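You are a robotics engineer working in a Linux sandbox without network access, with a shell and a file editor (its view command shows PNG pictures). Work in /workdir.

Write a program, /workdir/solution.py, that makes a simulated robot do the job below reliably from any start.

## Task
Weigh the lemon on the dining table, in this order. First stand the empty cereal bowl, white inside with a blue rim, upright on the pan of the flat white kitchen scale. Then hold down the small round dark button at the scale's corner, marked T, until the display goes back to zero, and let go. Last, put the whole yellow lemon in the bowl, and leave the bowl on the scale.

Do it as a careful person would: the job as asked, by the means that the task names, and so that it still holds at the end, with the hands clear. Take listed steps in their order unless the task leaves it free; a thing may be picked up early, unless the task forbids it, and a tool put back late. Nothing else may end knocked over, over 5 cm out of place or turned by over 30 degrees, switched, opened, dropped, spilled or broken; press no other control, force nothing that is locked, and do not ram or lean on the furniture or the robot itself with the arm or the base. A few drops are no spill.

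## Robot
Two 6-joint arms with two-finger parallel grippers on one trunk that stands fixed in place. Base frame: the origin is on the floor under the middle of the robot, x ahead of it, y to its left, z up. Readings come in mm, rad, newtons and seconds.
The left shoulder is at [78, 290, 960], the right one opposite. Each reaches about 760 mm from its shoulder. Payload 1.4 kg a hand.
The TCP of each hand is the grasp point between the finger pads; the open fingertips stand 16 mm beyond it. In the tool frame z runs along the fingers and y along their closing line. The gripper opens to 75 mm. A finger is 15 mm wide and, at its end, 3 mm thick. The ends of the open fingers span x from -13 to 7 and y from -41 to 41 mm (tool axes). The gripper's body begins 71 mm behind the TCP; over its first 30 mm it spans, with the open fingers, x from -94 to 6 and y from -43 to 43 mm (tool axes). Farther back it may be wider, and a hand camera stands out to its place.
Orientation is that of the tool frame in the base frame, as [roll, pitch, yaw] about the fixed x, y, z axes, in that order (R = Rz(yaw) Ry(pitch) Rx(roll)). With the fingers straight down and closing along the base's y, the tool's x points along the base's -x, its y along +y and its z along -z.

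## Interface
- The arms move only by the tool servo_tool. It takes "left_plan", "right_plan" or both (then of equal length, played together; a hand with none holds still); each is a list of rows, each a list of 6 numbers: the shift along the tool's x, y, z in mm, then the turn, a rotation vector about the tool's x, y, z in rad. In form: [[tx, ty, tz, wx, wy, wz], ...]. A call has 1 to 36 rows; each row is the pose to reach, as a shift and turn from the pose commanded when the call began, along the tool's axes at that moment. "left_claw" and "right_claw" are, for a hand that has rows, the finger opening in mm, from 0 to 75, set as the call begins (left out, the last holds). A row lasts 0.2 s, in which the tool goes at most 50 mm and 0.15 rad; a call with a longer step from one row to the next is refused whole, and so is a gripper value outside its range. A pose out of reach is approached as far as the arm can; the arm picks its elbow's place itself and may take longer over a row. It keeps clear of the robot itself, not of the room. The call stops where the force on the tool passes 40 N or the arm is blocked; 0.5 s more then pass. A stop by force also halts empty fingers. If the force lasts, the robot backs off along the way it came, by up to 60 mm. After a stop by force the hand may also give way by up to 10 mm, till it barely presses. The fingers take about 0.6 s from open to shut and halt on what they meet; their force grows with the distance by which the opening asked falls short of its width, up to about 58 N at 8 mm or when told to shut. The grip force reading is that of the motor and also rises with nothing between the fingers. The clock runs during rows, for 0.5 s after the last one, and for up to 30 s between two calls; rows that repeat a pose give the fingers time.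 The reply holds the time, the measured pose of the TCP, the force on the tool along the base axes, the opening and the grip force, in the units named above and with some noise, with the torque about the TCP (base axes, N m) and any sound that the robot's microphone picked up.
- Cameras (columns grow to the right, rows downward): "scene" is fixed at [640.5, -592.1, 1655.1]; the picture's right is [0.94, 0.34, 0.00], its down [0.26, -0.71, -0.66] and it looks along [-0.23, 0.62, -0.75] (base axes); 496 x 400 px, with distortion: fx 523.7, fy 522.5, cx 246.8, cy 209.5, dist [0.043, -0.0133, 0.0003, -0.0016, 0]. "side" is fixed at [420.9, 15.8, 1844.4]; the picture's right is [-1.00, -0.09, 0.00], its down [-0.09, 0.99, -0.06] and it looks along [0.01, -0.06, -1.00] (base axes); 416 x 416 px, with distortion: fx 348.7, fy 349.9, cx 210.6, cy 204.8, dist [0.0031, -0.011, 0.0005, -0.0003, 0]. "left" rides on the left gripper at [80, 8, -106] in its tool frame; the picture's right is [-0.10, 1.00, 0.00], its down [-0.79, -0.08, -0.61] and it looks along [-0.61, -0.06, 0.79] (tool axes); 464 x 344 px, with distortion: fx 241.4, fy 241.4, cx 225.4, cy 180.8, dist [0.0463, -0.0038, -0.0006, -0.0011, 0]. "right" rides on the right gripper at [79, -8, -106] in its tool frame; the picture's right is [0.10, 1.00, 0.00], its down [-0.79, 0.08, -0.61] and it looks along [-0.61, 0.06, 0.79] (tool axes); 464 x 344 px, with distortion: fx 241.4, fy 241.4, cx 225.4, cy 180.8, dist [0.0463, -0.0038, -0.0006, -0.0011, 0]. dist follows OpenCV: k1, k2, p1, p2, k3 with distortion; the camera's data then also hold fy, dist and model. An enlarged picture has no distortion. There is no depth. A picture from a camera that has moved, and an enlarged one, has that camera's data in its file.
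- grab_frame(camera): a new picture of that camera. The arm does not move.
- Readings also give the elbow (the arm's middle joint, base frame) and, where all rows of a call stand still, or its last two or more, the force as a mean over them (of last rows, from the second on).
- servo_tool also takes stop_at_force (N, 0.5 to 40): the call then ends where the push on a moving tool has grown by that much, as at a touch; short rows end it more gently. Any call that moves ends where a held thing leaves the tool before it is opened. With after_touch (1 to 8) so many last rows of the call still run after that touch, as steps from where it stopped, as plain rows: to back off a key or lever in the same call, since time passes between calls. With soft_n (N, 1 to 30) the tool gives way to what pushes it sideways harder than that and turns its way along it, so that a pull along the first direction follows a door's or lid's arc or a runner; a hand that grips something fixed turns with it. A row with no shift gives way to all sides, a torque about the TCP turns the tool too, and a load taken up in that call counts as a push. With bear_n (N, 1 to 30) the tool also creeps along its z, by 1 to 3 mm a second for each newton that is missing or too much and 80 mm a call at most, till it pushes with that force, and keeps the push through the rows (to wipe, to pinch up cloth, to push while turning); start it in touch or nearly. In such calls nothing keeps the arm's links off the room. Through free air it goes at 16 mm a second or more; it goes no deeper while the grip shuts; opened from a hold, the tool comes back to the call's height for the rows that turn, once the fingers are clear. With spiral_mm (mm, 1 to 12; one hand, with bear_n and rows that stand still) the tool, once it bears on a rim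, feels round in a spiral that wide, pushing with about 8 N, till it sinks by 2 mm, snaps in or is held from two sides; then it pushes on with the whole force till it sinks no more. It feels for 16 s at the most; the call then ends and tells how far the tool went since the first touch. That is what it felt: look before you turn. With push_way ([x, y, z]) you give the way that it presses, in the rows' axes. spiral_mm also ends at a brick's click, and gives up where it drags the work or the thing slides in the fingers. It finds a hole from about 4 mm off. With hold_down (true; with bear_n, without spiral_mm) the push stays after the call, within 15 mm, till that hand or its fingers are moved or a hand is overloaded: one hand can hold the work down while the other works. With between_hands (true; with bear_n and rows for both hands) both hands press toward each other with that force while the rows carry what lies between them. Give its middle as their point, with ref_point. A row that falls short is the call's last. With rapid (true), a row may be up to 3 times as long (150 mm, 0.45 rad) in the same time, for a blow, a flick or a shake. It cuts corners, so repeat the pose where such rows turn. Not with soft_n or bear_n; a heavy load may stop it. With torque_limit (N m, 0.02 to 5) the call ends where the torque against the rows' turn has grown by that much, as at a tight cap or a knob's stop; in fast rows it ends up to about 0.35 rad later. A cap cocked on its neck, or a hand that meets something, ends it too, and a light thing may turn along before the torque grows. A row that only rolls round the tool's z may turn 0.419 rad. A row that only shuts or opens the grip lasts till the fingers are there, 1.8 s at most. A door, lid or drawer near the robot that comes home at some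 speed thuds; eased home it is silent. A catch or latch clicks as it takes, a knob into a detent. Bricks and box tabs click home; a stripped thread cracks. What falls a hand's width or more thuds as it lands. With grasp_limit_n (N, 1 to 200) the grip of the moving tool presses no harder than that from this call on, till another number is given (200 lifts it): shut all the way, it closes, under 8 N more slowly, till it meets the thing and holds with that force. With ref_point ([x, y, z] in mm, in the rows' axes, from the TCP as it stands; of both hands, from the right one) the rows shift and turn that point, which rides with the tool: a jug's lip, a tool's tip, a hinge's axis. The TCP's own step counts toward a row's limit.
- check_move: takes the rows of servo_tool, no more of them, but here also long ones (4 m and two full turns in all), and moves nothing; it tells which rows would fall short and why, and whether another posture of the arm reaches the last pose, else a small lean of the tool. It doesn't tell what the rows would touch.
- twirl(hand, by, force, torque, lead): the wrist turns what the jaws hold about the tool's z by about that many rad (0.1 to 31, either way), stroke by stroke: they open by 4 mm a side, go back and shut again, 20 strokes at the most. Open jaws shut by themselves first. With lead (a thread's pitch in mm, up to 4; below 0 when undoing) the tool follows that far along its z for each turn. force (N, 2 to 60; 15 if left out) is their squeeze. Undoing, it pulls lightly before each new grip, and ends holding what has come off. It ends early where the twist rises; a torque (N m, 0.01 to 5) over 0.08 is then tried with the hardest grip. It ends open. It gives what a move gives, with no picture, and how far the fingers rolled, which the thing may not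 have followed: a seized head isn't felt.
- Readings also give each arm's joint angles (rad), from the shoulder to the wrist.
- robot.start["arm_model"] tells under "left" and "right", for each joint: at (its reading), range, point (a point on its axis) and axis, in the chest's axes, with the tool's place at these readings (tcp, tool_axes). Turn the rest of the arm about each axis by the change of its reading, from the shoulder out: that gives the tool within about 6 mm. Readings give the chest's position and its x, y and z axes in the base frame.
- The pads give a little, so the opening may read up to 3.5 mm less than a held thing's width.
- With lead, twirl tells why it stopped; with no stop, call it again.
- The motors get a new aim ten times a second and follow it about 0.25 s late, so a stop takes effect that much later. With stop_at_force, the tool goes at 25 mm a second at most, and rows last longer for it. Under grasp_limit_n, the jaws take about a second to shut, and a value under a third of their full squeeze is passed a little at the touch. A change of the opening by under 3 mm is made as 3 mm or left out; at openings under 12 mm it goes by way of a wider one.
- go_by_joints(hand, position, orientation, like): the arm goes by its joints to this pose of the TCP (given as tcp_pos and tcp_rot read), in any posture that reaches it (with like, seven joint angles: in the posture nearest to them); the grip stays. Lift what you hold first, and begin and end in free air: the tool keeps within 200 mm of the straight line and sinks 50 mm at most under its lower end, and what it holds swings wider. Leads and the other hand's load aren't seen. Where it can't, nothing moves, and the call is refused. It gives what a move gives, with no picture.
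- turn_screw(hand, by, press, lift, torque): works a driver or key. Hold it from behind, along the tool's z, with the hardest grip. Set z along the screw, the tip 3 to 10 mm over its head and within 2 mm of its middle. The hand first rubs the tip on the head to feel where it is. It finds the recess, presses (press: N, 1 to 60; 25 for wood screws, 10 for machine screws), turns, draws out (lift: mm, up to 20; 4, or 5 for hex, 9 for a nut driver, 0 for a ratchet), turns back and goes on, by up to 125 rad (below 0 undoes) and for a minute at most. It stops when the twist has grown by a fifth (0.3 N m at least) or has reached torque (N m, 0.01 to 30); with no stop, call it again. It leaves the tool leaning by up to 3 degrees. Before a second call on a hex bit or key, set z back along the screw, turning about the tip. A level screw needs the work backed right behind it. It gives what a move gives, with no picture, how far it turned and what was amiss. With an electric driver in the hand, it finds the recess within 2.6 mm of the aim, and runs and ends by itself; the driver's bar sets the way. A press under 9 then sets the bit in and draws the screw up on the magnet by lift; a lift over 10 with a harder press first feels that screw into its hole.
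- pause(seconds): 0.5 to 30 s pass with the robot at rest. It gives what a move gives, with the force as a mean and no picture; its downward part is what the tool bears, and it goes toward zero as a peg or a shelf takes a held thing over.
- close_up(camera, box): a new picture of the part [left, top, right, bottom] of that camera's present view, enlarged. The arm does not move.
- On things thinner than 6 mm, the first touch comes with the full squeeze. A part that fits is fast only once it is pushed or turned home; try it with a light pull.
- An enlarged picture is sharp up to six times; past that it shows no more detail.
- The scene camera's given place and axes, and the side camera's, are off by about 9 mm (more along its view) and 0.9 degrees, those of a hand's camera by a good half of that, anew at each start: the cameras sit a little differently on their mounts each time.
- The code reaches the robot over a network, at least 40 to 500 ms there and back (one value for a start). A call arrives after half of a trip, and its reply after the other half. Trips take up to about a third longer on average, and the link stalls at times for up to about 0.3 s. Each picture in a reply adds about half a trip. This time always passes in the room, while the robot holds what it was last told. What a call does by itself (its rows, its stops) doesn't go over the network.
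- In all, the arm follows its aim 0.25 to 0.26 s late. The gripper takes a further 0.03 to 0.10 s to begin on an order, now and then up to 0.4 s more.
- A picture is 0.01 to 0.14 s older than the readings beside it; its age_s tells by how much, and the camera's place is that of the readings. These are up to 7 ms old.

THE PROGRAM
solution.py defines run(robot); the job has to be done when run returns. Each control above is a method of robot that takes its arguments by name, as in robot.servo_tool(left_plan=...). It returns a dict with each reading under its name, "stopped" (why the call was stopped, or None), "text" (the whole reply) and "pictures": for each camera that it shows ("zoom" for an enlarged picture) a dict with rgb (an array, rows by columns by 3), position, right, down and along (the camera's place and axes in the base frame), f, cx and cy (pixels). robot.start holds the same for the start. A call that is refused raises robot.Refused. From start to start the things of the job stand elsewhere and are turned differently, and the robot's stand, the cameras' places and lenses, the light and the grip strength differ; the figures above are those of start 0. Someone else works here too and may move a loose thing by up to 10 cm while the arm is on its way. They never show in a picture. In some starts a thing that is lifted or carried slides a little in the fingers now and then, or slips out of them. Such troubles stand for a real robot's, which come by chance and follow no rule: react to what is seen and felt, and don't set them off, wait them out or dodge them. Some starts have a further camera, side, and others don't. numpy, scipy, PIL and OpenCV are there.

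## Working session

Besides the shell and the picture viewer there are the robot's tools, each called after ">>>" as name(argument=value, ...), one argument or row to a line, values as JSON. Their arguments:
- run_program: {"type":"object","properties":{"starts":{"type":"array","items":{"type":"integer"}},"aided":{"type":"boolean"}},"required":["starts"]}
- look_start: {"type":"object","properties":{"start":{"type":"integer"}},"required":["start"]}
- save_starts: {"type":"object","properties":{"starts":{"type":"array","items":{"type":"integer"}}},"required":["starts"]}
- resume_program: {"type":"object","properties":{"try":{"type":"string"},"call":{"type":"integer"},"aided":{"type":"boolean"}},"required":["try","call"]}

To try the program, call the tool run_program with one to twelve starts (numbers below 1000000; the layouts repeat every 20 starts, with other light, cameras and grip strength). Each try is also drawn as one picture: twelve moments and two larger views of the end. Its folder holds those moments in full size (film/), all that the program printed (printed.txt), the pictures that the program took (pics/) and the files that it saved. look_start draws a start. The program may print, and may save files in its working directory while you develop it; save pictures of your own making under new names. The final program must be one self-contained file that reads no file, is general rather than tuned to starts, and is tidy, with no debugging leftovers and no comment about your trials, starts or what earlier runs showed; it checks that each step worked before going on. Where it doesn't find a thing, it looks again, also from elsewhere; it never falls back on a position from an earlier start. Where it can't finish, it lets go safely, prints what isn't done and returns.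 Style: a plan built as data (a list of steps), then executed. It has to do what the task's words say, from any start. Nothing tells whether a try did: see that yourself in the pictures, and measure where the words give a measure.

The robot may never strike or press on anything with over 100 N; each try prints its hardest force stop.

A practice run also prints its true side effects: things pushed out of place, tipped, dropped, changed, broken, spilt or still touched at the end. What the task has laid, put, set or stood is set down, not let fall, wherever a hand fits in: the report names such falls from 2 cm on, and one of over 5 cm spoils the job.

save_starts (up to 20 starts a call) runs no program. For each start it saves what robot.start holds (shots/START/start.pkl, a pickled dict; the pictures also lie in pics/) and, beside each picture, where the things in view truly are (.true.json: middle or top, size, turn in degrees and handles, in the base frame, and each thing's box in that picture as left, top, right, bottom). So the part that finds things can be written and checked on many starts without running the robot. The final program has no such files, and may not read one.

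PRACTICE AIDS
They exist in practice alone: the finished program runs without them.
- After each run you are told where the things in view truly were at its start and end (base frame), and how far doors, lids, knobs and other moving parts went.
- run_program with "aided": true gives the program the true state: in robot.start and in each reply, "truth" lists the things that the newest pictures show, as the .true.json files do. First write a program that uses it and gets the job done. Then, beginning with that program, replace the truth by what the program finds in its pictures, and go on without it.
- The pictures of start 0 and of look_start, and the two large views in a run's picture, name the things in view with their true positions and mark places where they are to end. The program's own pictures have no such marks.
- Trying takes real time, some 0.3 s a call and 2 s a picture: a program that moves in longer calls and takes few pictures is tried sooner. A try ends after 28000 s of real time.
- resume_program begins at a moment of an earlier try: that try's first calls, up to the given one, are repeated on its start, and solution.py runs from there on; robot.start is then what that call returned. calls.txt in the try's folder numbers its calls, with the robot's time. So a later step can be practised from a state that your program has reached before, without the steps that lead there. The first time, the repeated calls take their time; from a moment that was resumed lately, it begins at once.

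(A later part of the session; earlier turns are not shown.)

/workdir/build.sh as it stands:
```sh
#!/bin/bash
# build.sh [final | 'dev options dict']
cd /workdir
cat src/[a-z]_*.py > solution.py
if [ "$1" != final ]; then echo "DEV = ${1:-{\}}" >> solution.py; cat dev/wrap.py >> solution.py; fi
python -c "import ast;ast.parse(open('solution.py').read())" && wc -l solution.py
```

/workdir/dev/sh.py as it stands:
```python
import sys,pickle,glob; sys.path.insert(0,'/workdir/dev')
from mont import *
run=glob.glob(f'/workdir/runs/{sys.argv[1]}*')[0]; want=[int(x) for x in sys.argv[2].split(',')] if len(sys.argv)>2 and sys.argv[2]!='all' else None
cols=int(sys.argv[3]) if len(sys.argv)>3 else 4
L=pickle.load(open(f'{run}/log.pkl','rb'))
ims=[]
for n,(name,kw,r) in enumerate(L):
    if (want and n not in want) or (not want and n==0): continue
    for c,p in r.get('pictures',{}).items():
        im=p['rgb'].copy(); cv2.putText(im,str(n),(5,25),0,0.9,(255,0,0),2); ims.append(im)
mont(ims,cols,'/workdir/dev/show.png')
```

```bash
cd /workdir; sed -n '/== touch_button/,/== take_lemon/p' runs/012_start74/detail.txt | cut -c1-200; sed -n '/== take_bowl/,/== stand/p' runs/012_start72/detail.txt | cut -c1-200
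```

```text
== touch_button
   37 t52 r n30 d30 w161 -> [511.6 -34.  898.8] F[0.  1.2 1.4] gap 0.0 {'right_claw': 0.0}  
   38 t54 r n7 d62 w1 -> [510.4 -34.8 842.3] F[0.9 0.7 1.4] gap 0.0   
   39 grab_frame {'camera': 'right'}
 seek: scale [605.3  -4.1 763.3] tilt 1.1 err [ 2.4 -8.1 -4.7]
 true_up: right skew [-3.2  2.8 -1.2] offset [  0.8 -10.8  -2. ] mount [-3.7 -0.4 -0.3] True
   40 t56 r n6 d38 w1 -> [515.3 -41.2 804.8] F[-2.2  0.4  1.1] gap 0.0   
   41 grab_frame {'camera': 'right'}
 seek: scale [602.5   4.5 767.8] tilt 0.8 err [-0.4  0.5 -0.2]
 true_up: right skew [-3.9  2.4 -1.6] offset [  0.6 -10.3  -1.7] mount [-3.7 -0.4 -0.3] True
   42 t57 r n4 d9 w1 -> [515.4 -42.4 794.6] F[-1.7  0.   1.7] gap 0.0   
   43 t58 r n3 d6 w1 -> [515.4 -42.5 790.7] F[-4.3 -0.8  2.2] gap 0.0   click
   44 t59 r n2 d3 w0 -> [515.5 -41.9 790.1] F[-0.4  0.2  3. ] gap 0.0   
== hold_button
   45 t62 r n8 d38 w6 -> [514.4 -42.2 786.9] F[ 0.1 -0.2  9.1] gap 0.0   
   46 pause {'seconds': 2.5}
   47 grab_frame {'camera': 'right'}
 seek: scale [601.7   5.  765.2] tilt 0.4 err [-1.2  1.1 -2.8]
   48 close_up {'camera': 'right', 'box': [226, 7, 395, 176]}
 display: weight
   49 pause {'seconds': 2.5}
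   50 grab_frame {'camera': 'right'}
 seek: scale [601.7   5.  765.2] tilt 0.4 err [-1.2  1.1 -2.8]
   51 close_up {'camera': 'right', 'box': [226, 7, 395, 176]}
 display: weight
   52 t70 r n8 d38 w6 -> [514.7 -41.4 789.2] F[ 0.8 -0.4  4. ] gap 0.0   
   53 t72 r n5 d35 w0 -> [508.8 -43.9 801.9] F[ 0.2 -0.4 -2.5] gap 0.0   
== check_display
   54 pause {'seconds': 2.5}
   55 grab_frame {'camera': 'right'}
 seek: scale [602.2   5.9 769.1] tilt 0.1 err [-0.7  2.   1.1]
   56 close_up {'camera': 'right', 'box': [233, 13, 388, 168]}
 display: zero
== take_lemon
== take_bowl
   9 t11 r n19 d416 w51 -> [485.8   9.8 906.3] F[-7.3 -5.3 -1.7] gap 75.0 {'right_claw': 75.0}  
   10 grab_frame {'camera': 'right'}
 seek: scale [600.5  60.7 764.8] tilt 1.7 err [10.8  0.4 -3.2]
 true_up: right skew [-1.4 -1.   1.6] offset [-11.8  -0.3   2.4] mount [-4.9 -2.   5.5] True
   11 t15 r n14 d234 w69 -> [ 472.8 -221.2  875.8] F[4.5 0.4 0. ] gap 43.9 {'right_claw': 44.0}  
   12 grab_frame {'camera': 'right'}
 seek: bowl [ 535.2 -163.3  810.1] tilt 1.3 err [-3.5 -1.5  1.1]
   13 t17 r n6 d55 w3 -> [ 480.6 -205.7  831.5] F[0.9 0.6 2.2] gap 43.9   
   14 t18 r n2 d9 w1 -> [ 475.6 -203.6  823.9] F[-0.6  0.2  1.5] gap 43.9   
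   15 grab_frame {'camera': 'right'}
 seek: bowl None 
Setback in 'stand the bowl on the scale': the bowl is not where it was
Job.recover
   16 t20 r n5 d67 w0 -> [ 457.7 -231.   871.1] F[-0.4 -0.7 -2.8] gap 43.9   
== survey
   17 t25 r n23 d216 w121 -> [ 307.3 -350.5  966.5] F[ 1.9 -0.2  1.1] gap 75.0 {'right_claw': 75.0}  
   18 grab_frame {'camera': 'scene'}
   19 close_up {'camera': 'scene', 'box': [100, 246, 210, 356]}
 find: bowl [ 592.9 -243.8  812.6] tilt 0.7 err [2.1 0.9 3.6]
== take_bowl
   20 t32 r n21 d232 w110 -> [ 508.4 -293.3  882.1] F[ 0.2 -1.   0.2] gap 43.9 {'right_claw': 44.0}  
   21 t32 r n2 d11 w1 -> [ 515.7 -290.   873.8] F[-5.3  0.2  0. ] gap 43.9   
   22 grab_frame {'camera': 'right'}
 seek: bowl [ 587.6 -242.5  810.2] tilt 1.8 err [-3.1  2.2  1.2]
   23 t34 r n6 d55 w2 -> [ 528.  -270.5  827.1] F[ 0.9 -0.1  1.1] gap 43.9   
   24 grab_frame {'camera': 'right'}
 seek: bowl [ 586.9 -243.3  810.1] tilt 1.7 err [-3.8  1.4  1.1]
   25 t36 r n2 d10 w2 -> [ 523.9 -268.9  817.7] F[-0.9 -0.3  1.4] gap 43.9   
   26 t38 r n5 d28 w0 -> [ 526.5 -255.7  790.1] F[-3.9 -0.4  0.9] gap 43.9 {'stop_at_force': 30}  
   27 t39 r n3 d6 w1 -> [ 531.4 -256.7  792.3] F[-3.6 -1.   0.9] gap 43.9   
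   28 t41 r n7 d0 w0 -> [ 533.5 -256.9  794. ] F[-3.4  0.1  1.8] gap 4.8 {'grasp_limit_n': 58.0, 'right_claw': 0.0}  
== stand_bowl_on_pan
```

View /workdir/runs/012_start74/film.png

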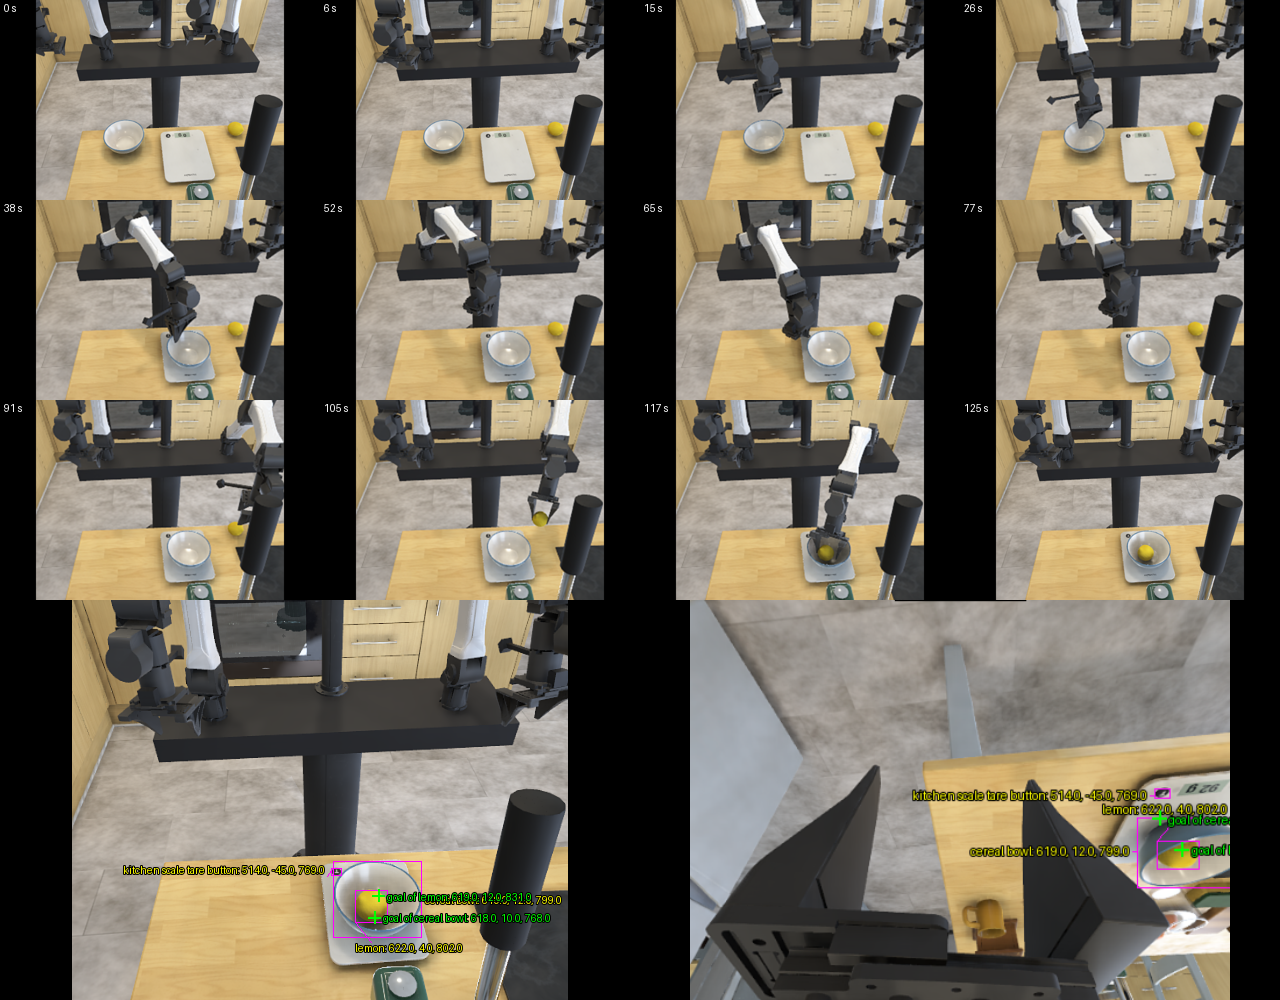

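```bash
cd /workdir/dev; python sh.py 012_start74 39,47,48,50,51,55,56 4; grep -n "" /workdir/runs/012_start74/calls.txt | sed -n 40,60p | cut -c1-200
```

```text
40:40 55.7 s servo_tool
41:41 55.8 s grab_frame
42:42 57.2 s servo_tool
43:43 58.4 s servo_tool
44:44 59.4 s servo_tool
45:45 61.5 s servo_tool
46:46 64.6 s pause
47:47 64.6 s grab_frame
48:48 64.8 s close_up
49:49 67.9 s pause
50:50 68.0 s grab_frame
51:51 68.1 s close_up
52:52 70.3 s servo_tool
53:53 71.9 s servo_tool
54:54 74.9 s pause
55:55 75.0 s grab_frame
56:56 75.2 s close_up
57:57 77.3 s servo_tool
58:58 81.1 s servo_tool
59:59 85.1 s servo_tool
60:60 85.1 s grab_frame
```

View /workdir/dev/show.png

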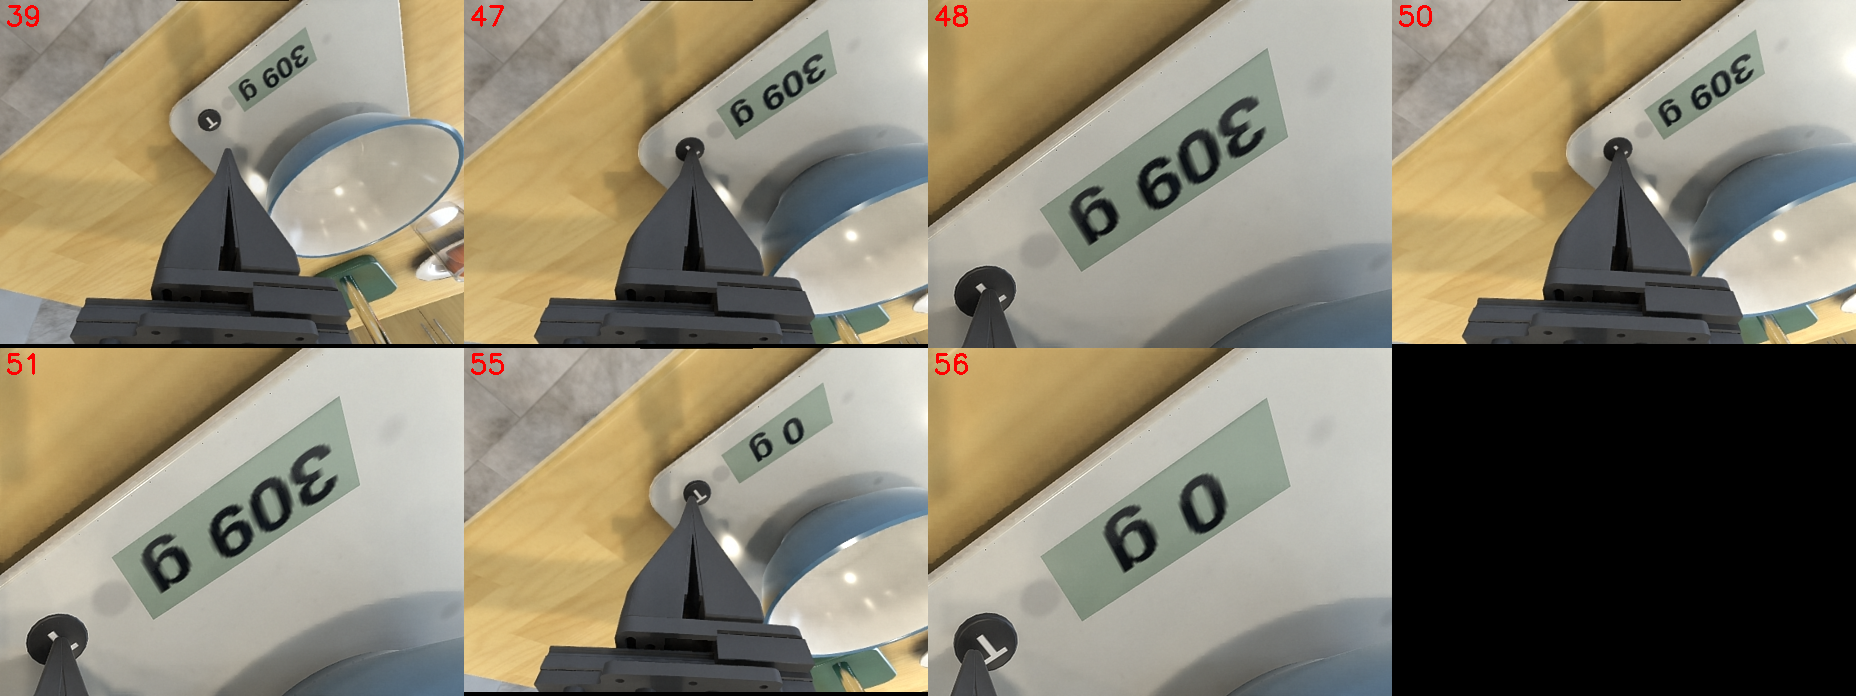

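```bash
cd /workdir/runs; for r in 005_start1 006_start1 007_start1 008_start1; do echo "=== $r"; tail -5 $r/calls.txt; grep -v "^   [0-9]* t" $r/printed.txt | tail -30 | cut -c1-180; done; tail -70 008_start1/solution.py | head -80
```

```text
=== 005_start1
205 286.5 s servo_tool
206 286.6 s grab_frame
207 286.8 s grab_frame
208 288.1 s servo_tool
209 292.4 s servo_tool
 true_up: right skew [-1.9 -1.3 -4.9] offset [0.4 1.9 2.3] mount [-2.4  1.3  5.5] True
== hold_button
   171 grab_frame {'camera': 'right'}
 seek: scale [550.2  11.9 767.7] tilt 0.2 err [-0.4  1.1 -0.3]
 display: zero
   175 grab_frame {'camera': 'right'}
 seek: scale [551.5  10.3 768.9] tilt 0.9 err [ 0.9 -0.5  0.9]
 display: zero
== take_lemon
   180 grab_frame {'camera': 'left'}
 seek: scale [556.8   5.5 770.5] tilt 2.3 err [ 6.2 -5.2  2.5]
 true_up: left skew [-1.2  1.9 -1.1] offset [-0.9  9.6 -0.6] mount [ 1.   1.8 -0.8] True
   184 grab_frame {'camera': 'left'}
 seek: lemon [441.1 134.7 778.3] tilt 0.0 err [-0.7  2.9  1.3]
   187 grab_frame {'camera': 'left'}
 seek: lemon [439.6 133.6 775.7] tilt 0.0 err [-2.1  1.8 -1.3]
== lay_lemon_in_bowl
   194 grab_frame {'camera': 'left'}
 check_hold: in tool [-5.3 -0.1  3.4] [431.5 137.  785.9] tilt 2.0err [-3.3  2.1 -2.1]
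   197 grab_frame {'camera': 'left'}
 check_hold: in tool [-6.2 -0.9  3.3] [573.5  14.9 876.2] tilt 34.3err [-0.2 -1.7  1.2]
   198 grab_frame {'camera': 'left'}
 seek: bowl [574.9  13.9 831.2] tilt 2.1 err [-1.8 -0.7  4.2]
   206 grab_frame {'camera': 'left'}
 seek: bowl [575.1  15.3 831.9] tilt 2.2 err [-1.5  0.8  4.9]
   207 grab_frame {'camera': 'left'}
 seek: lemon [577.8   5.7 804.2] tilt 35.1 err [ 1.2 -0.8  2.2]
== clear_hands
Done: the lemon is in the bowl, on the tared scale.
cpu 9.6 calls 210
=== 006_start1
101 145.6 s grab_frame
102 146.7 s servo_tool
103 146.8 s grab_frame
104 150.5 s pause
105 150.6 s grab_frame
2 servo_tool 103.8 [464.8, -47.3, 784.6] [-1.9, -2.1, 7.2] [-3.25, -1.48, 6.51] 8 click None
3 grab_frame [{'name': 'kitchen scale tare button', 'centre': [464.0, -45.0, 767.0], 'handles': [[464.0, -45.0, 768.0]], 'moves': 'slides', 'axis': [0.0, 0.0, -1.0], 'now': 2.0, 's
4 pause 105.0 [464.8, -47.3, 784.5] [-3.3, -2.0, 7.6] [-3.51, -1.9, 8.7] 8 None None
5 grab_frame [{'name': 'kitchen scale tare button', 'centre': [464.0, -45.0, 767.0], 'handles': [[464.0, -45.0, 768.0]], 'moves': 'slides', 'axis': [0.0, 0.0, -1.0], 'now': 2.0, 's
6 pause 106.8 [464.7, -47.1, 784.3] [-3.6, -1.9, 8.9] [-3.14, -1.9, 9.56] 8 None None
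7 grab_frame [{'name': 'kitchen scale tare button', 'centre': [464.0, -45.0, 767.0], 'handles': [[464.0, -45.0, 768.0]], 'moves': 'slides', 'axis': [0.0, 0.0, -1.0], 'now': 2.0, 's
8 pause 109.5 [464.7, -47.1, 784.2] [-4.3, -3.1, 9.9] [-3.69, -2.18, 10.06] 8 None None
9 grab_frame [{'name': 'kitchen scale tare button', 'centre': [464.0, -45.0, 767.0], 'handles': [[464.0, -45.0, 768.0]], 'moves': 'slides', 'axis': [0.0, 0.0, -1.0], 'now': 2.0, 's
10 pause 114.2 [464.6, -47.0, 784.2] [-3.3, -2.8, 9.3] [-3.55, -2.16, 10.26] 8 None None
11 grab_frame [{'name': 'kitchen scale tare button', 'centre': [464.0, -45.0, 767.0], 'handles': [[464.0, -45.0, 768.0]], 'moves': 'slides', 'axis': [0.0, 0.0, -1.0], 'now': 2.0, '
12 pause 122.9 [464.6, -46.9, 784.2] [-3.6, -1.7, 9.9] [-3.38, -2.19, 10.22] 8 None None
13 grab_frame [{'name': 'kitchen scale tare button', 'centre': [464.0, -45.0, 767.0], 'handles': [[464.0, -45.0, 768.0]], 'moves': 'slides', 'axis': [0.0, 0.0, -1.0], 'now': 2.0, '
14 pause 138.7 [464.3, -46.3, 784.4] [0.2, -0.3, 10.1] [-2.14, -1.68, 10.23] 8 None None
15 grab_frame [{'name': 'kitchen scale tare button', 'centre': [464.0, -45.0, 767.0], 'handles': [[464.0, -45.0, 768.0]], 'moves': 'slides', 'axis': [0.0, 0.0, -1.0], 'now': 2.0, '
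16 servo_tool 139.8 [464.4, -46.4, 784.7] [-3.7, -2.0, 8.2] None None None None
17 grab_frame [{'name': 'kitchen scale tare button', 'centre': [464.0, -45.0, 767.0], 'handles': [[464.0, -45.0, 768.0]], 'moves': 'slides', 'axis': [0.0, 0.0, -1.0], 'now': 2.0, '
18 servo_tool 141.0 [464.3, -46.5, 784.9] [0.0, 0.5, 6.4] None None None None
19 grab_frame [{'name': 'kitchen scale tare button', 'centre': [464.0, -45.0, 767.0], 'handles': [[464.0, -45.0, 768.0]], 'moves': 'slides', 'axis': [0.0, 0.0, -1.0], 'now': 2.0, '
20 servo_tool 142.1 [464.2, -46.2, 785.4] [2.1, 0.7, 4.6] None None None None
21 grab_frame [{'name': 'kitchen scale tare button', 'centre': [464.0, -45.0, 767.0], 'handles': [[464.0, -45.0, 768.0]], 'moves': 'slides', 'axis': [0.0, 0.0, -1.0], 'now': 2.0, '
22 servo_tool 143.2 [464.5, -46.6, 785.6] [0.0, -0.1, 2.8] None None None None
23 grab_frame [{'name': 'kitchen scale tare button', 'centre': [464.0, -45.0, 767.0], 'handles': [[464.0, -45.0, 768.0]], 'moves': 'slides', 'axis': [0.0, 0.0, -1.0], 'now': 2.0, '
24 servo_tool 144.4 [464.6, -46.6, 786.9] [-2.7, -0.6, 0.4] None None None None
25 grab_frame [{'name': 'kitchen scale tare button', 'centre': [464.0, -45.0, 768.0], 'handles': [[464.0, -45.0, 770.0]], 'moves': 'slides', 'axis': [0.0, 0.0, -1.0], 'now': 0.9, '
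26 servo_tool 145.5 [463.7, -47.3, 788.1] [-1.2, 0.2, -1.0] None None None None
27 grab_frame [{'name': 'kitchen scale tare button', 'centre': [464.0, -45.0, 769.0], 'handles': [[464.0, -45.0, 770.0]], 'moves': 'slides', 'axis': [0.0, 0.0, -1.0], 'now': 0.0, '
28 servo_tool 146.7 [460.0, -50.6, 788.7] [-6.0, -3.0, -1.6] None None None None
29 grab_frame [{'name': 'kitchen scale tare button', 'centre': [464.0, -45.0, 769.0], 'handles': [[464.0, -45.0, 771.0]], 'moves': 'slides', 'axis': [0.0, 0.0, -1.0], 'now': -0.0, 
30 pause 150.5 [461.2, -50.1, 790.5] [-2.3, -1.2, -0.8] [-1.28, -0.93, -1.23] None None None
31 grab_frame [{'name': 'kitchen scale tare button', 'centre': [464.0, -45.0, 769.0], 'handles': [[464.0, -45.0, 771.0]], 'moves': 'slides', 'axis': [0.0, 0.0, -1.0], 'now': -0.0, 
=== 007_start1
99 143.2 s close_up
100 144.4 s servo_tool
101 144.5 s grab_frame
102 146.2 s pause
103 146.3 s grab_frame
1 servo_tool 103.1 [460.6, -49.6, 790.3] [-3.6, -2.8, -0.8] [-3.06, -2.01, -0.89] None click None
2 grab_frame [-0.0]
3 pause 106.8 [460.8, -49.5, 790.5] [-2.8, -1.7, -0.8] [-3.36, -1.49, -0.44] None None None
4 grab_frame [-0.0]
5 servo_tool 108.1 [466.3, -46.9, 789.0] [-0.6, 0.3, 1.2] [0.63, 0.58, 2.07] None None None
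6 servo_tool 109.1 [466.2, -47.3, 787.2] [3.6, 2.3, 1.0] None None None None
7 pause 113.7 [465.9, -47.0, 786.9] [1.1, 0.9, 2.2] [0.98, 0.68, 2.32] None None None
8 grab_frame [0.7]
9 servo_tool 115.0 [465.9, -47.2, 786.3] [1.0, 0.9, 3.2] None None click None
10 pause 119.5 [465.9, -47.2, 786.1] [0.7, -0.7, 2.3] [0.31, 0.43, 2.93] None None None
11 grab_frame [1.5]
12 servo_tool 120.8 [465.9, -47.2, 785.5] [0.5, 0.3, 4.1] None None None None
13 pause 125.4 [465.8, -47.1, 785.4] [0.2, -0.1, 4.3] [0.17, 0.15, 4.2] None None None
14 grab_frame [2.0]
15 servo_tool 126.6 [465.6, -46.7, 785.3] [0.0, -1.0, 5.5] None None None None
16 pause 131.2 [465.6, -46.7, 785.3] [-0.5, 0.4, 4.5] [0.21, -0.16, 5.13] None None None
17 grab_frame [2.0]
18 servo_tool 132.3 [465.6, -46.8, 785.1] [0.1, 0.0, 5.7] None None None None
19 pause 136.9 [465.6, -46.7, 785.1] [0.1, -0.1, 5.6] [0.13, -0.21, 6.08] None None None
20 grab_frame [2.0]
21 servo_tool 138.1 [465.7, -46.8, 785.0] [0.6, -0.5, 6.3] None None None None
22 pause 142.8 [465.6, -46.7, 785.0] [-0.4, -0.7, 6.4] [-0.03, -0.36, 6.91] None None None
23 grab_frame [2.0]
24 grab_frame [2.0]
25 close_up [2.0]
26 servo_tool 144.4 [457.4, -50.2, 792.2] [-1.1, -1.3, -2.1] None None None None
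27 grab_frame [-0.0]
28 pause 146.2 [457.7, -50.2, 792.5] [0.7, 0.9, -2.4] [1.03, 0.49, -2.37] None None None
29 grab_frame [-0.0]
=== 008_start1
89 140.1 s grab_frame
90 141.4 s servo_tool
91 141.5 s grab_frame
92 143.1 s pause
93 143.2 s grab_frame
1 servo_tool 102.5 [464.8, -47.5, 787.2] [-3.7, -2.1, 2.1] None None None None
2 pause 109.1 [464.9, -47.5, 787.1] [-3.0, -1.5, 2.4] [-4.07, -1.35, 2.15] None None None
3 grab_frame [0.7]
4 servo_tool 110.2 [465.0, -47.5, 786.3] [-2.9, -1.4, 2.7] None None click None
5 pause 116.8 [465.0, -47.5, 786.1] [-3.7, -1.3, 3.2] [-3.23, -1.06, 2.9] None None None
6 grab_frame [1.4]
7 servo_tool 118.0 [465.4, -47.6, 785.5] [-0.2, -0.6, 4.2] None None None None
8 pause 124.5 [465.3, -47.6, 785.5] [0.5, 0.2, 4.1] [0.0, 0.22, 4.17] None None None
9 grab_frame [2.0]
10 servo_tool 125.7 [465.3, -47.5, 785.3] [-3.0, -1.9, 5.5] None None None None
11 pause 132.3 [465.3, -47.4, 785.3] [-3.5, -1.4, 5.0] [-3.43, -1.63, 5.19] None None None
12 grab_frame [2.0]
13 servo_tool 133.4 [465.2, -47.4, 785.2] [-3.1, -2.3, 5.7] None None None None
14 pause 140.0 [465.2, -47.3, 785.2] [-3.0, -1.7, 5.6] [-3.12, -1.58, 5.93] None None None
15 grab_frame [2.0]
16 servo_tool 141.4 [458.8, -49.7, 797.3] [2.2, 0.5, -2.5] None None None None
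17 grab_frame [-0.0]
18 pause 143.1 [458.8, -49.6, 797.3] [1.4, 0.8, -1.8] [1.04, 0.63, -1.95] None None None
19 grab_frame [-0.0]
import numpy as np, pickle
from scipy.spatial.transform import Rotation
def run(robot):
    L=[("start",{},robot.start)]
    def do(name,**kw):
        r=getattr(robot,name)(**kw); L.append((name,kw,r))
        if 'time' in r: print(len(L)-1,name,r['time'],r['right_tcp_pos'],r['right_ft_force'],r.get('right_mean force'),r.get('right_still pressing with'),r.get('heard'),r['stopped'])
        else: print(len(L)-1,name,[t['now'] for t in r.get('truth',[]) if 'button' in t['name']])
        return r
    R=Rotation.from_euler('xyz',robot.start['right_tcp_rot']).as_matrix()
    down=(np.array([0,0,-1.])@R)
    row=lambda d:list(d*down)+[0,0,0]
    for i in range(5):
        do('servo_tool',right_plan=[row(3)]*2); do('pause',seconds=6); do('grab_frame',camera='right')
    do('servo_tool',right_plan=[row(-20),row(-40),row(-40)]); do('grab_frame',camera='right')
    do('pause',seconds=1); do('grab_frame',camera='right')
    pickle.dump(L,open('log.pkl','wb'))
```

```bash
cd /workdir; ./build.sh
```

```text
1506 solution.py
```

>>> run_program(
  starts=[100,101,102,103,104,105,106,107,108,109,110,111],
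)

```text
start 100: the program ran to its end; ended at 126 s after 88 calls; force stops 0; side effects: none; picture: runs/013_start100/film.png
truly, at the start (base frame, mm): cereal bowl middle [533.0, -182.0, 781.0], turned 87.0 degrees; kitchen scale pan top [618.0, 60.0, 768.0], turned -90.0 degrees; kitchen scale tare button middle [514.0, 5.0, 769.0], slid to -0.0 (shut 0.0, open 2.0); lemon middle [515.0, 315.0, 777.0]; kitchen scale middle [600.0, 60.0, 759.0], turned -90.0 degrees
truly, at the end (base frame, mm): cereal bowl middle [610.0, 60.0, 799.0], turned 88.0 degrees; kitchen scale pan top [618.0, 60.0, 768.0], turned -90.0 degrees; kitchen scale tare button middle [514.0, 5.0, 769.0], slid to -0.0 (shut 0.0, open 2.0); lemon middle [630.0, 49.0, 802.0]
truly, parts that move: kitchen scale tare button slides from 0 (shut) to 2 (open) mm: -0 at the start, -0 to 2 on the way, -0 at the end
Done: the lemon is being weighed in the bowl.
cpu 5.8 calls 89

start 101: the program ran to its end; ended at 132 s after 98 calls; force stops 0; side effects: none; picture: runs/013_start101/film.png
truly, at the start (base frame, mm): cereal bowl middle [462.0, -287.0, 781.0], turned 173.0 degrees; kitchen scale pan top [568.0, 10.0, 768.0], turned -90.0 degrees; kitchen scale tare button middle [464.0, -45.0, 769.0], slid to -0.0 (shut 0.0, open 2.0); lemon middle [440.0, 130.0, 777.0]; kitchen scale middle [550.0, 10.0, 759.0], turned -90.0 degrees
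truly, at the end (base frame, mm): cereal bowl middle [572.0, 13.0, 799.0], turned -172.0 degrees; kitchen scale pan top [568.0, 10.0, 768.0], turned -90.0 degrees; kitchen scale tare button middle [464.0, -45.0, 769.0], slid to -0.0 (shut 0.0, open 2.0); lemon middle [582.0, 15.0, 802.0]; slate mat middle [657.0, 376.0, 753.0], turned 178.0 degrees
truly, parts that move: kitchen scale tare button slides from 0 (shut) to 2 (open) mm: -0 at the start, -0 to 2 on the way, -0 at the end
Done: the lemon is being weighed in the bowl.
cpu 8.0 calls 99

start 102: the program ran to its end; ended at 129 s after 89 calls; force stops 0; side effects: none; picture: runs/013_start102/film.png
truly, at the start (base frame, mm): cereal bowl middle [614.0, -172.0, 781.0], turned 74.0 degrees; kitchen scale pan top [568.0, 60.0, 768.0], turned -90.0 degrees; kitchen scale tare button middle [464.0, 5.0, 769.0], slid to -0.0 (shut 0.0, open 2.0); lemon middle [435.0, 233.0, 777.0]; kitchen scale middle [550.0, 60.0, 759.0], turned -90.0 degrees
truly, at the end (base frame, mm): cereal bowl middle [569.0, 63.0, 799.0], turned 95.0 degrees; kitchen scale pan top [568.0, 60.0, 768.0], turned -90.0 degrees; kitchen scale tare button middle [464.0, 5.0, 769.0], slid to -0.0 (shut 0.0, open 2.0); lemon middle [578.0, 56.0, 802.0]; kitchen scale middle [550.0, 60.0, 759.0], turned -90.0 degrees; slate mat middle [657.0, 426.0, 753.0], turned 178.0 degrees
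truly, parts that move: kitchen scale tare button slides from 0 (shut) to 2 (open) mm: -0 at the start, -0 to 2 on the way, -0 at the end
Done: the lemon is being weighed in the bowl.
cpu 6.0 calls 90

start 103: the program ran to its end; ended at 147 s after 87 calls; force stops 0; side effects: none; picture: runs/013_start103/film.png
truly, at the start (base frame, mm): cereal bowl middle [536.0, -165.0, 781.0], turned -44.0 degrees; kitchen scale pan top [618.0, 110.0, 768.0], turned -90.0 degrees; kitchen scale tare button middle [514.0, 55.0, 769.0], slid to -0.0 (shut 0.0, open 2.0); lemon middle [547.0, 273.0, 777.0]; kitchen scale middle [600.0, 110.0, 759.0], turned -90.0 degrees
truly, at the end (base frame, mm): cereal bowl middle [624.0, 106.0, 799.0], turned -35.0 degrees; kitchen scale pan top [618.0, 110.0, 768.0], turned -90.0 degrees; kitchen scale tare button middle [514.0, 55.0, 769.0], slid to -0.0 (shut 0.0, open 2.0); lemon middle [635.0, 108.0, 802.0]; kitchen scale middle [600.0, 110.0, 759.0], turned -90.0 degrees
truly, parts that move: kitchen scale tare button slides from 0 (shut) to 2 (open) mm: -0 at the start, -0 to 2 on the way, -0 at the end
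Done: the lemon is being weighed in the bowl.
cpu 5.6 calls 88

start 104: the program ran to its end; ended at 140 s after 87 calls; force stops 0; side effects: none; picture: runs/013_start104/film.png
truly, at the start (base frame, mm): cereal bowl middle [558.0, -227.0, 781.0], turned -93.0 degrees; kitchen scale pan top [568.0, 10.0, 768.0], turned -90.0 degrees; kitchen scale tare button middle [464.0, -45.0, 769.0], slid to -0.0 (shut 0.0, open 2.0); lemon middle [540.0, 152.0, 777.0]; kitchen scale middle [550.0, 10.0, 759.0], turned -90.0 degrees
truly, at the end (base frame, mm): cereal bowl middle [565.0, 10.0, 799.0], turned -77.0 degrees; kitchen scale pan top [568.0, 10.0, 768.0], turned -90.0 degrees; kitchen scale tare button middle [464.0, -45.0, 769.0], slid to -0.0 (shut 0.0, open 2.0); lemon middle [563.0, 16.0, 802.0]; slate mat middle [657.0, 376.0, 753.0], turned 178.0 degrees
truly, parts that move: kitchen scale tare button slides from 0 (shut) to 2 (open) mm: -0 at the start, -0 to 2 on the way, -0 at the end; nut cracker lever turns from -65 (shut) to 6 (open) degrees: -65 at the start, -65 to -65 on the way, -65 at the end
Done: the lemon is being weighed in the bowl.
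cpu 5.7 calls 88

start 105: the program ran to its end; ended at 167 s after 115 calls; force stops 0; side effects: none; picture: runs/013_start105/film.png
truly, at the start (base frame, mm): cereal bowl middle [591.0, -145.0, 781.0], turned -64.0 degrees; kitchen scale pan top [618.0, 110.0, 768.0], turned -90.0 degrees; kitchen scale tare button middle [514.0, 55.0, 769.0], slid to -0.0 (shut 0.0, open 2.0); lemon middle [483.0, 315.0, 777.0]; kitchen scale middle [600.0, 110.0, 759.0], turned -90.0 degrees
truly, at the end (base frame, mm): cereal bowl middle [621.0, 110.0, 799.0], turned -65.0 degrees; kitchen scale pan top [618.0, 110.0, 768.0], turned -90.0 degrees; kitchen scale tare button middle [514.0, 55.0, 769.0], slid to -0.0 (shut 0.0, open 2.0); lemon middle [633.0, 99.0, 802.0]; kitchen scale middle [600.0, 110.0, 759.0], turned -90.0 degrees
truly, parts that move: kitchen scale tare button slides from 0 (shut) to 2 (open) mm: -0 at the start, -0 to 2 on the way, -0 at the end
Setback in 'stand the bowl on the scale': the result is not as it should be
Done: the lemon is being weighed in the bowl.
cpu 6.9 calls 116

start 106: the program ran to its end; ended at 130 s after 92 calls; force stops 0; side effects: none; picture: runs/013_start106/film.png
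truly, at the start (base frame, mm): cereal bowl middle [559.0, -202.0, 781.0], turned 115.0 degrees; kitchen scale pan top [618.0, 10.0, 768.0], turned -90.0 degrees; kitchen scale tare button middle [514.0, -45.0, 769.0], slid to -0.0 (shut 0.0, open 2.0); lemon middle [489.0, 138.0, 777.0]; kitchen scale middle [600.0, 10.0, 759.0], turned -90.0 degrees
truly, at the end (base frame, mm): cereal bowl middle [614.0, 10.0, 799.0], turned 146.0 degrees; kitchen scale pan top [618.0, 10.0, 768.0], turned -90.0 degrees; kitchen scale tare button middle [514.0, -45.0, 769.0], slid to -0.0 (shut 0.0, open 2.0); lemon middle [631.0, -5.0, 802.0]
truly, parts that move: kitchen scale tare button slides from 0 (shut) to 2 (open) mm: -0 at the start, -0 to 2 on the way, -0 at the end
Done: the lemon is being weighed in the bowl.
cpu 5.7 calls 93

start 107: the program ran to its end; ended at 127 s after 88 calls; force stops 0; side effects: none; picture: runs/013_start107/film.png
truly, at the start (base frame, mm): cereal bowl middle [580.0, -311.0, 781.0], turned -79.0 degrees; kitchen scale pan top [518.0, 10.0, 768.0], turned -90.0 degrees; kitchen scale tare button middle [414.0, -45.0, 769.0], slid to -0.0 (shut 0.0, open 2.0); lemon middle [382.0, 177.0, 777.0]; kitchen scale middle [500.0, 10.0, 759.0], turned -90.0 degrees
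truly, at the end (base frame, mm): cereal bowl middle [520.0, 10.0, 799.0], turned -51.0 degrees; kitchen scale pan top [518.0, 10.0, 768.0], turned -90.0 degrees; kitchen scale tare button middle [414.0, -45.0, 769.0], slid to -0.0 (shut 0.0, open 2.0); lemon middle [529.0, 2.0, 802.0]; slate mat middle [607.0, 376.0, 753.0], turned 178.0 degrees; kitchen scale middle [500.0, 10.0, 759.0], turned -90.0 degrees
truly, parts that move: kitchen scale tare button slides from 0 (shut) to 2 (open) mm: -0 at the start, -0 to 2 on the way, -0 at the end
Done: the lemon is being weighed in the bowl.
cpu 5.6 calls 89

start 108: the program ran to its end; ended at 137 s after 91 calls; force stops 0; side effects: none; picture: runs/013_start108/film.png
truly, at the start (base frame, mm): cereal bowl middle [670.0, -156.0, 781.0], turned 160.0 degrees; kitchen scale pan top [618.0, 60.0, 768.0], turned -90.0 degrees; kitchen scale tare button middle [514.0, 5.0, 769.0], slid to -0.0 (shut 0.0, open 2.0); lemon middle [514.0, 337.0, 777.0]; kitchen scale middle [600.0, 60.0, 759.0], turned -90.0 degrees
truly, at the end (base frame, mm): cereal bowl middle [619.0, 64.0, 799.0], turned 165.0 degrees; kitchen scale pan top [618.0, 60.0, 768.0], turned -90.0 degrees; kitchen scale tare button middle [514.0, 5.0, 769.0], slid to -0.0 (shut 0.0, open 2.0); lemon middle [624.0, 68.0, 802.0]
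truly, parts that move: kitchen scale tare button slides from 0 (shut) to 2 (open) mm: -0 at the start, -0 to 2 on the way, -0 at the end; nut cracker lever turns from -65 (shut) to 6 (open) degrees: -65 at the start, -65 to -65 on the way, -65 at the end
Done: the lemon is being weighed in the bowl.
cpu 6.5 calls 92

start 109: the program ran to its end; ended at 140 s after 89 calls; force stops 0; side effects: none; picture: runs/013_start109/film.png
truly, at the start (base frame, mm): cereal bowl middle [524.0, -225.0, 781.0], turned 83.0 degrees; kitchen scale pan top [518.0, 110.0, 768.0], turned -90.0 degrees; kitchen scale tare button middle [414.0, 55.0, 769.0], slid to -0.0 (shut 0.0, open 2.0); lemon middle [535.0, 264.0, 777.0]; kitchen scale middle [500.0, 110.0, 759.0], turned -90.0 degrees
truly, at the end (base frame, mm): cereal bowl middle [518.0, 111.0, 799.0], turned 108.0 degrees; kitchen scale pan top [518.0, 110.0, 768.0], turned -90.0 degrees; kitchen scale tare button middle [414.0, 55.0, 769.0], slid to -0.0 (shut 0.0, open 2.0); lemon middle [515.0, 106.0, 802.0]; kitchen scale middle [500.0, 110.0, 759.0], turned -90.0 degrees; slate mat middle [607.0, 476.0, 753.0], turned 178.0 degrees
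truly, parts that move: kitchen scale tare button slides from 0 (shut) to 2 (open) mm: -0 at the start, -0 to 2 on the way, -0 at the end; nut cracker lever turns from -65 (shut) to 6 (open) degrees: -65 at the start, -65 to -65 on the way, -65 at the end
Done: the lemon is being weighed in the bowl.
cpu 5.8 calls 90

start 110: the program ran to its end; ended at 177 s after 94 calls; force stops 0; side effects: none; picture: runs/013_start110/film.png
truly, at the start (base frame, mm): cereal bowl middle [602.0, -147.0, 781.0], turned -10.0 degrees; kitchen scale pan top [568.0, 110.0, 768.0], turned -90.0 degrees; kitchen scale tare button middle [464.0, 55.0, 769.0], slid to -0.0 (shut 0.0, open 2.0); lemon middle [462.0, 277.0, 777.0]; kitchen scale middle [550.0, 110.0, 759.0], turned -90.0 degrees
truly, at the end (base frame, mm): cereal bowl middle [566.0, 112.0, 799.0], turned 34.0 degrees; kitchen scale pan top [568.0, 110.0, 768.0], turned -90.0 degrees; kitchen scale tare button middle [464.0, 55.0, 769.0], slid to -0.0 (shut 0.0, open 2.0); lemon middle [574.0, 106.0, 802.0]; kitchen scale middle [550.0, 110.0, 759.0], turned -90.0 degrees; slate mat middle [657.0, 476.0, 753.0], turned 178.0 degrees
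truly, parts that move: kitchen scale tare button slides from 0 (shut) to 2 (open) mm: -0 at the start, -0 to 2 on the way, -0 at the end
Done: the lemon is being weighed in the bowl.
cpu 5.4 calls 95

start 111: the program ran to its end; ended at 164 s after 99 calls; force stops 0; side effects: none; picture: runs/013_start111/film.png
truly, at the start (base frame, mm): cereal bowl middle [647.0, -144.0, 781.0], turned -153.0 degrees; kitchen scale pan top [618.0, 60.0, 768.0], turned -90.0 degrees; kitchen scale tare button middle [514.0, 5.0, 769.0], slid to -0.0 (shut 0.0, open 2.0); lemon middle [622.0, 189.0, 777.0]; kitchen scale middle [600.0, 60.0, 759.0], turned -90.0 degrees
truly, at the end (base frame, mm): cereal bowl middle [619.0, 63.0, 799.0], turned -123.0 degrees; kitchen scale pan top [618.0, 60.0, 768.0], turned -90.0 degrees; kitchen scale tare button middle [514.0, 5.0, 769.0], slid to -0.0 (shut 0.0, open 2.0); lemon middle [630.0, 55.0, 802.0]
truly, parts that move: kitchen scale tare button slides from 0 (shut) to 2 (open) mm: -0 at the start, -0 to 2 on the way, -0 at the end; nut cracker lever turns from -65 (shut) to 6 (open) degrees: -65 at the start, -65 to -65 on the way, -65 at the end
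Done: the lemon is being weighed in the bowl.
cpu 7.2 calls 100
```

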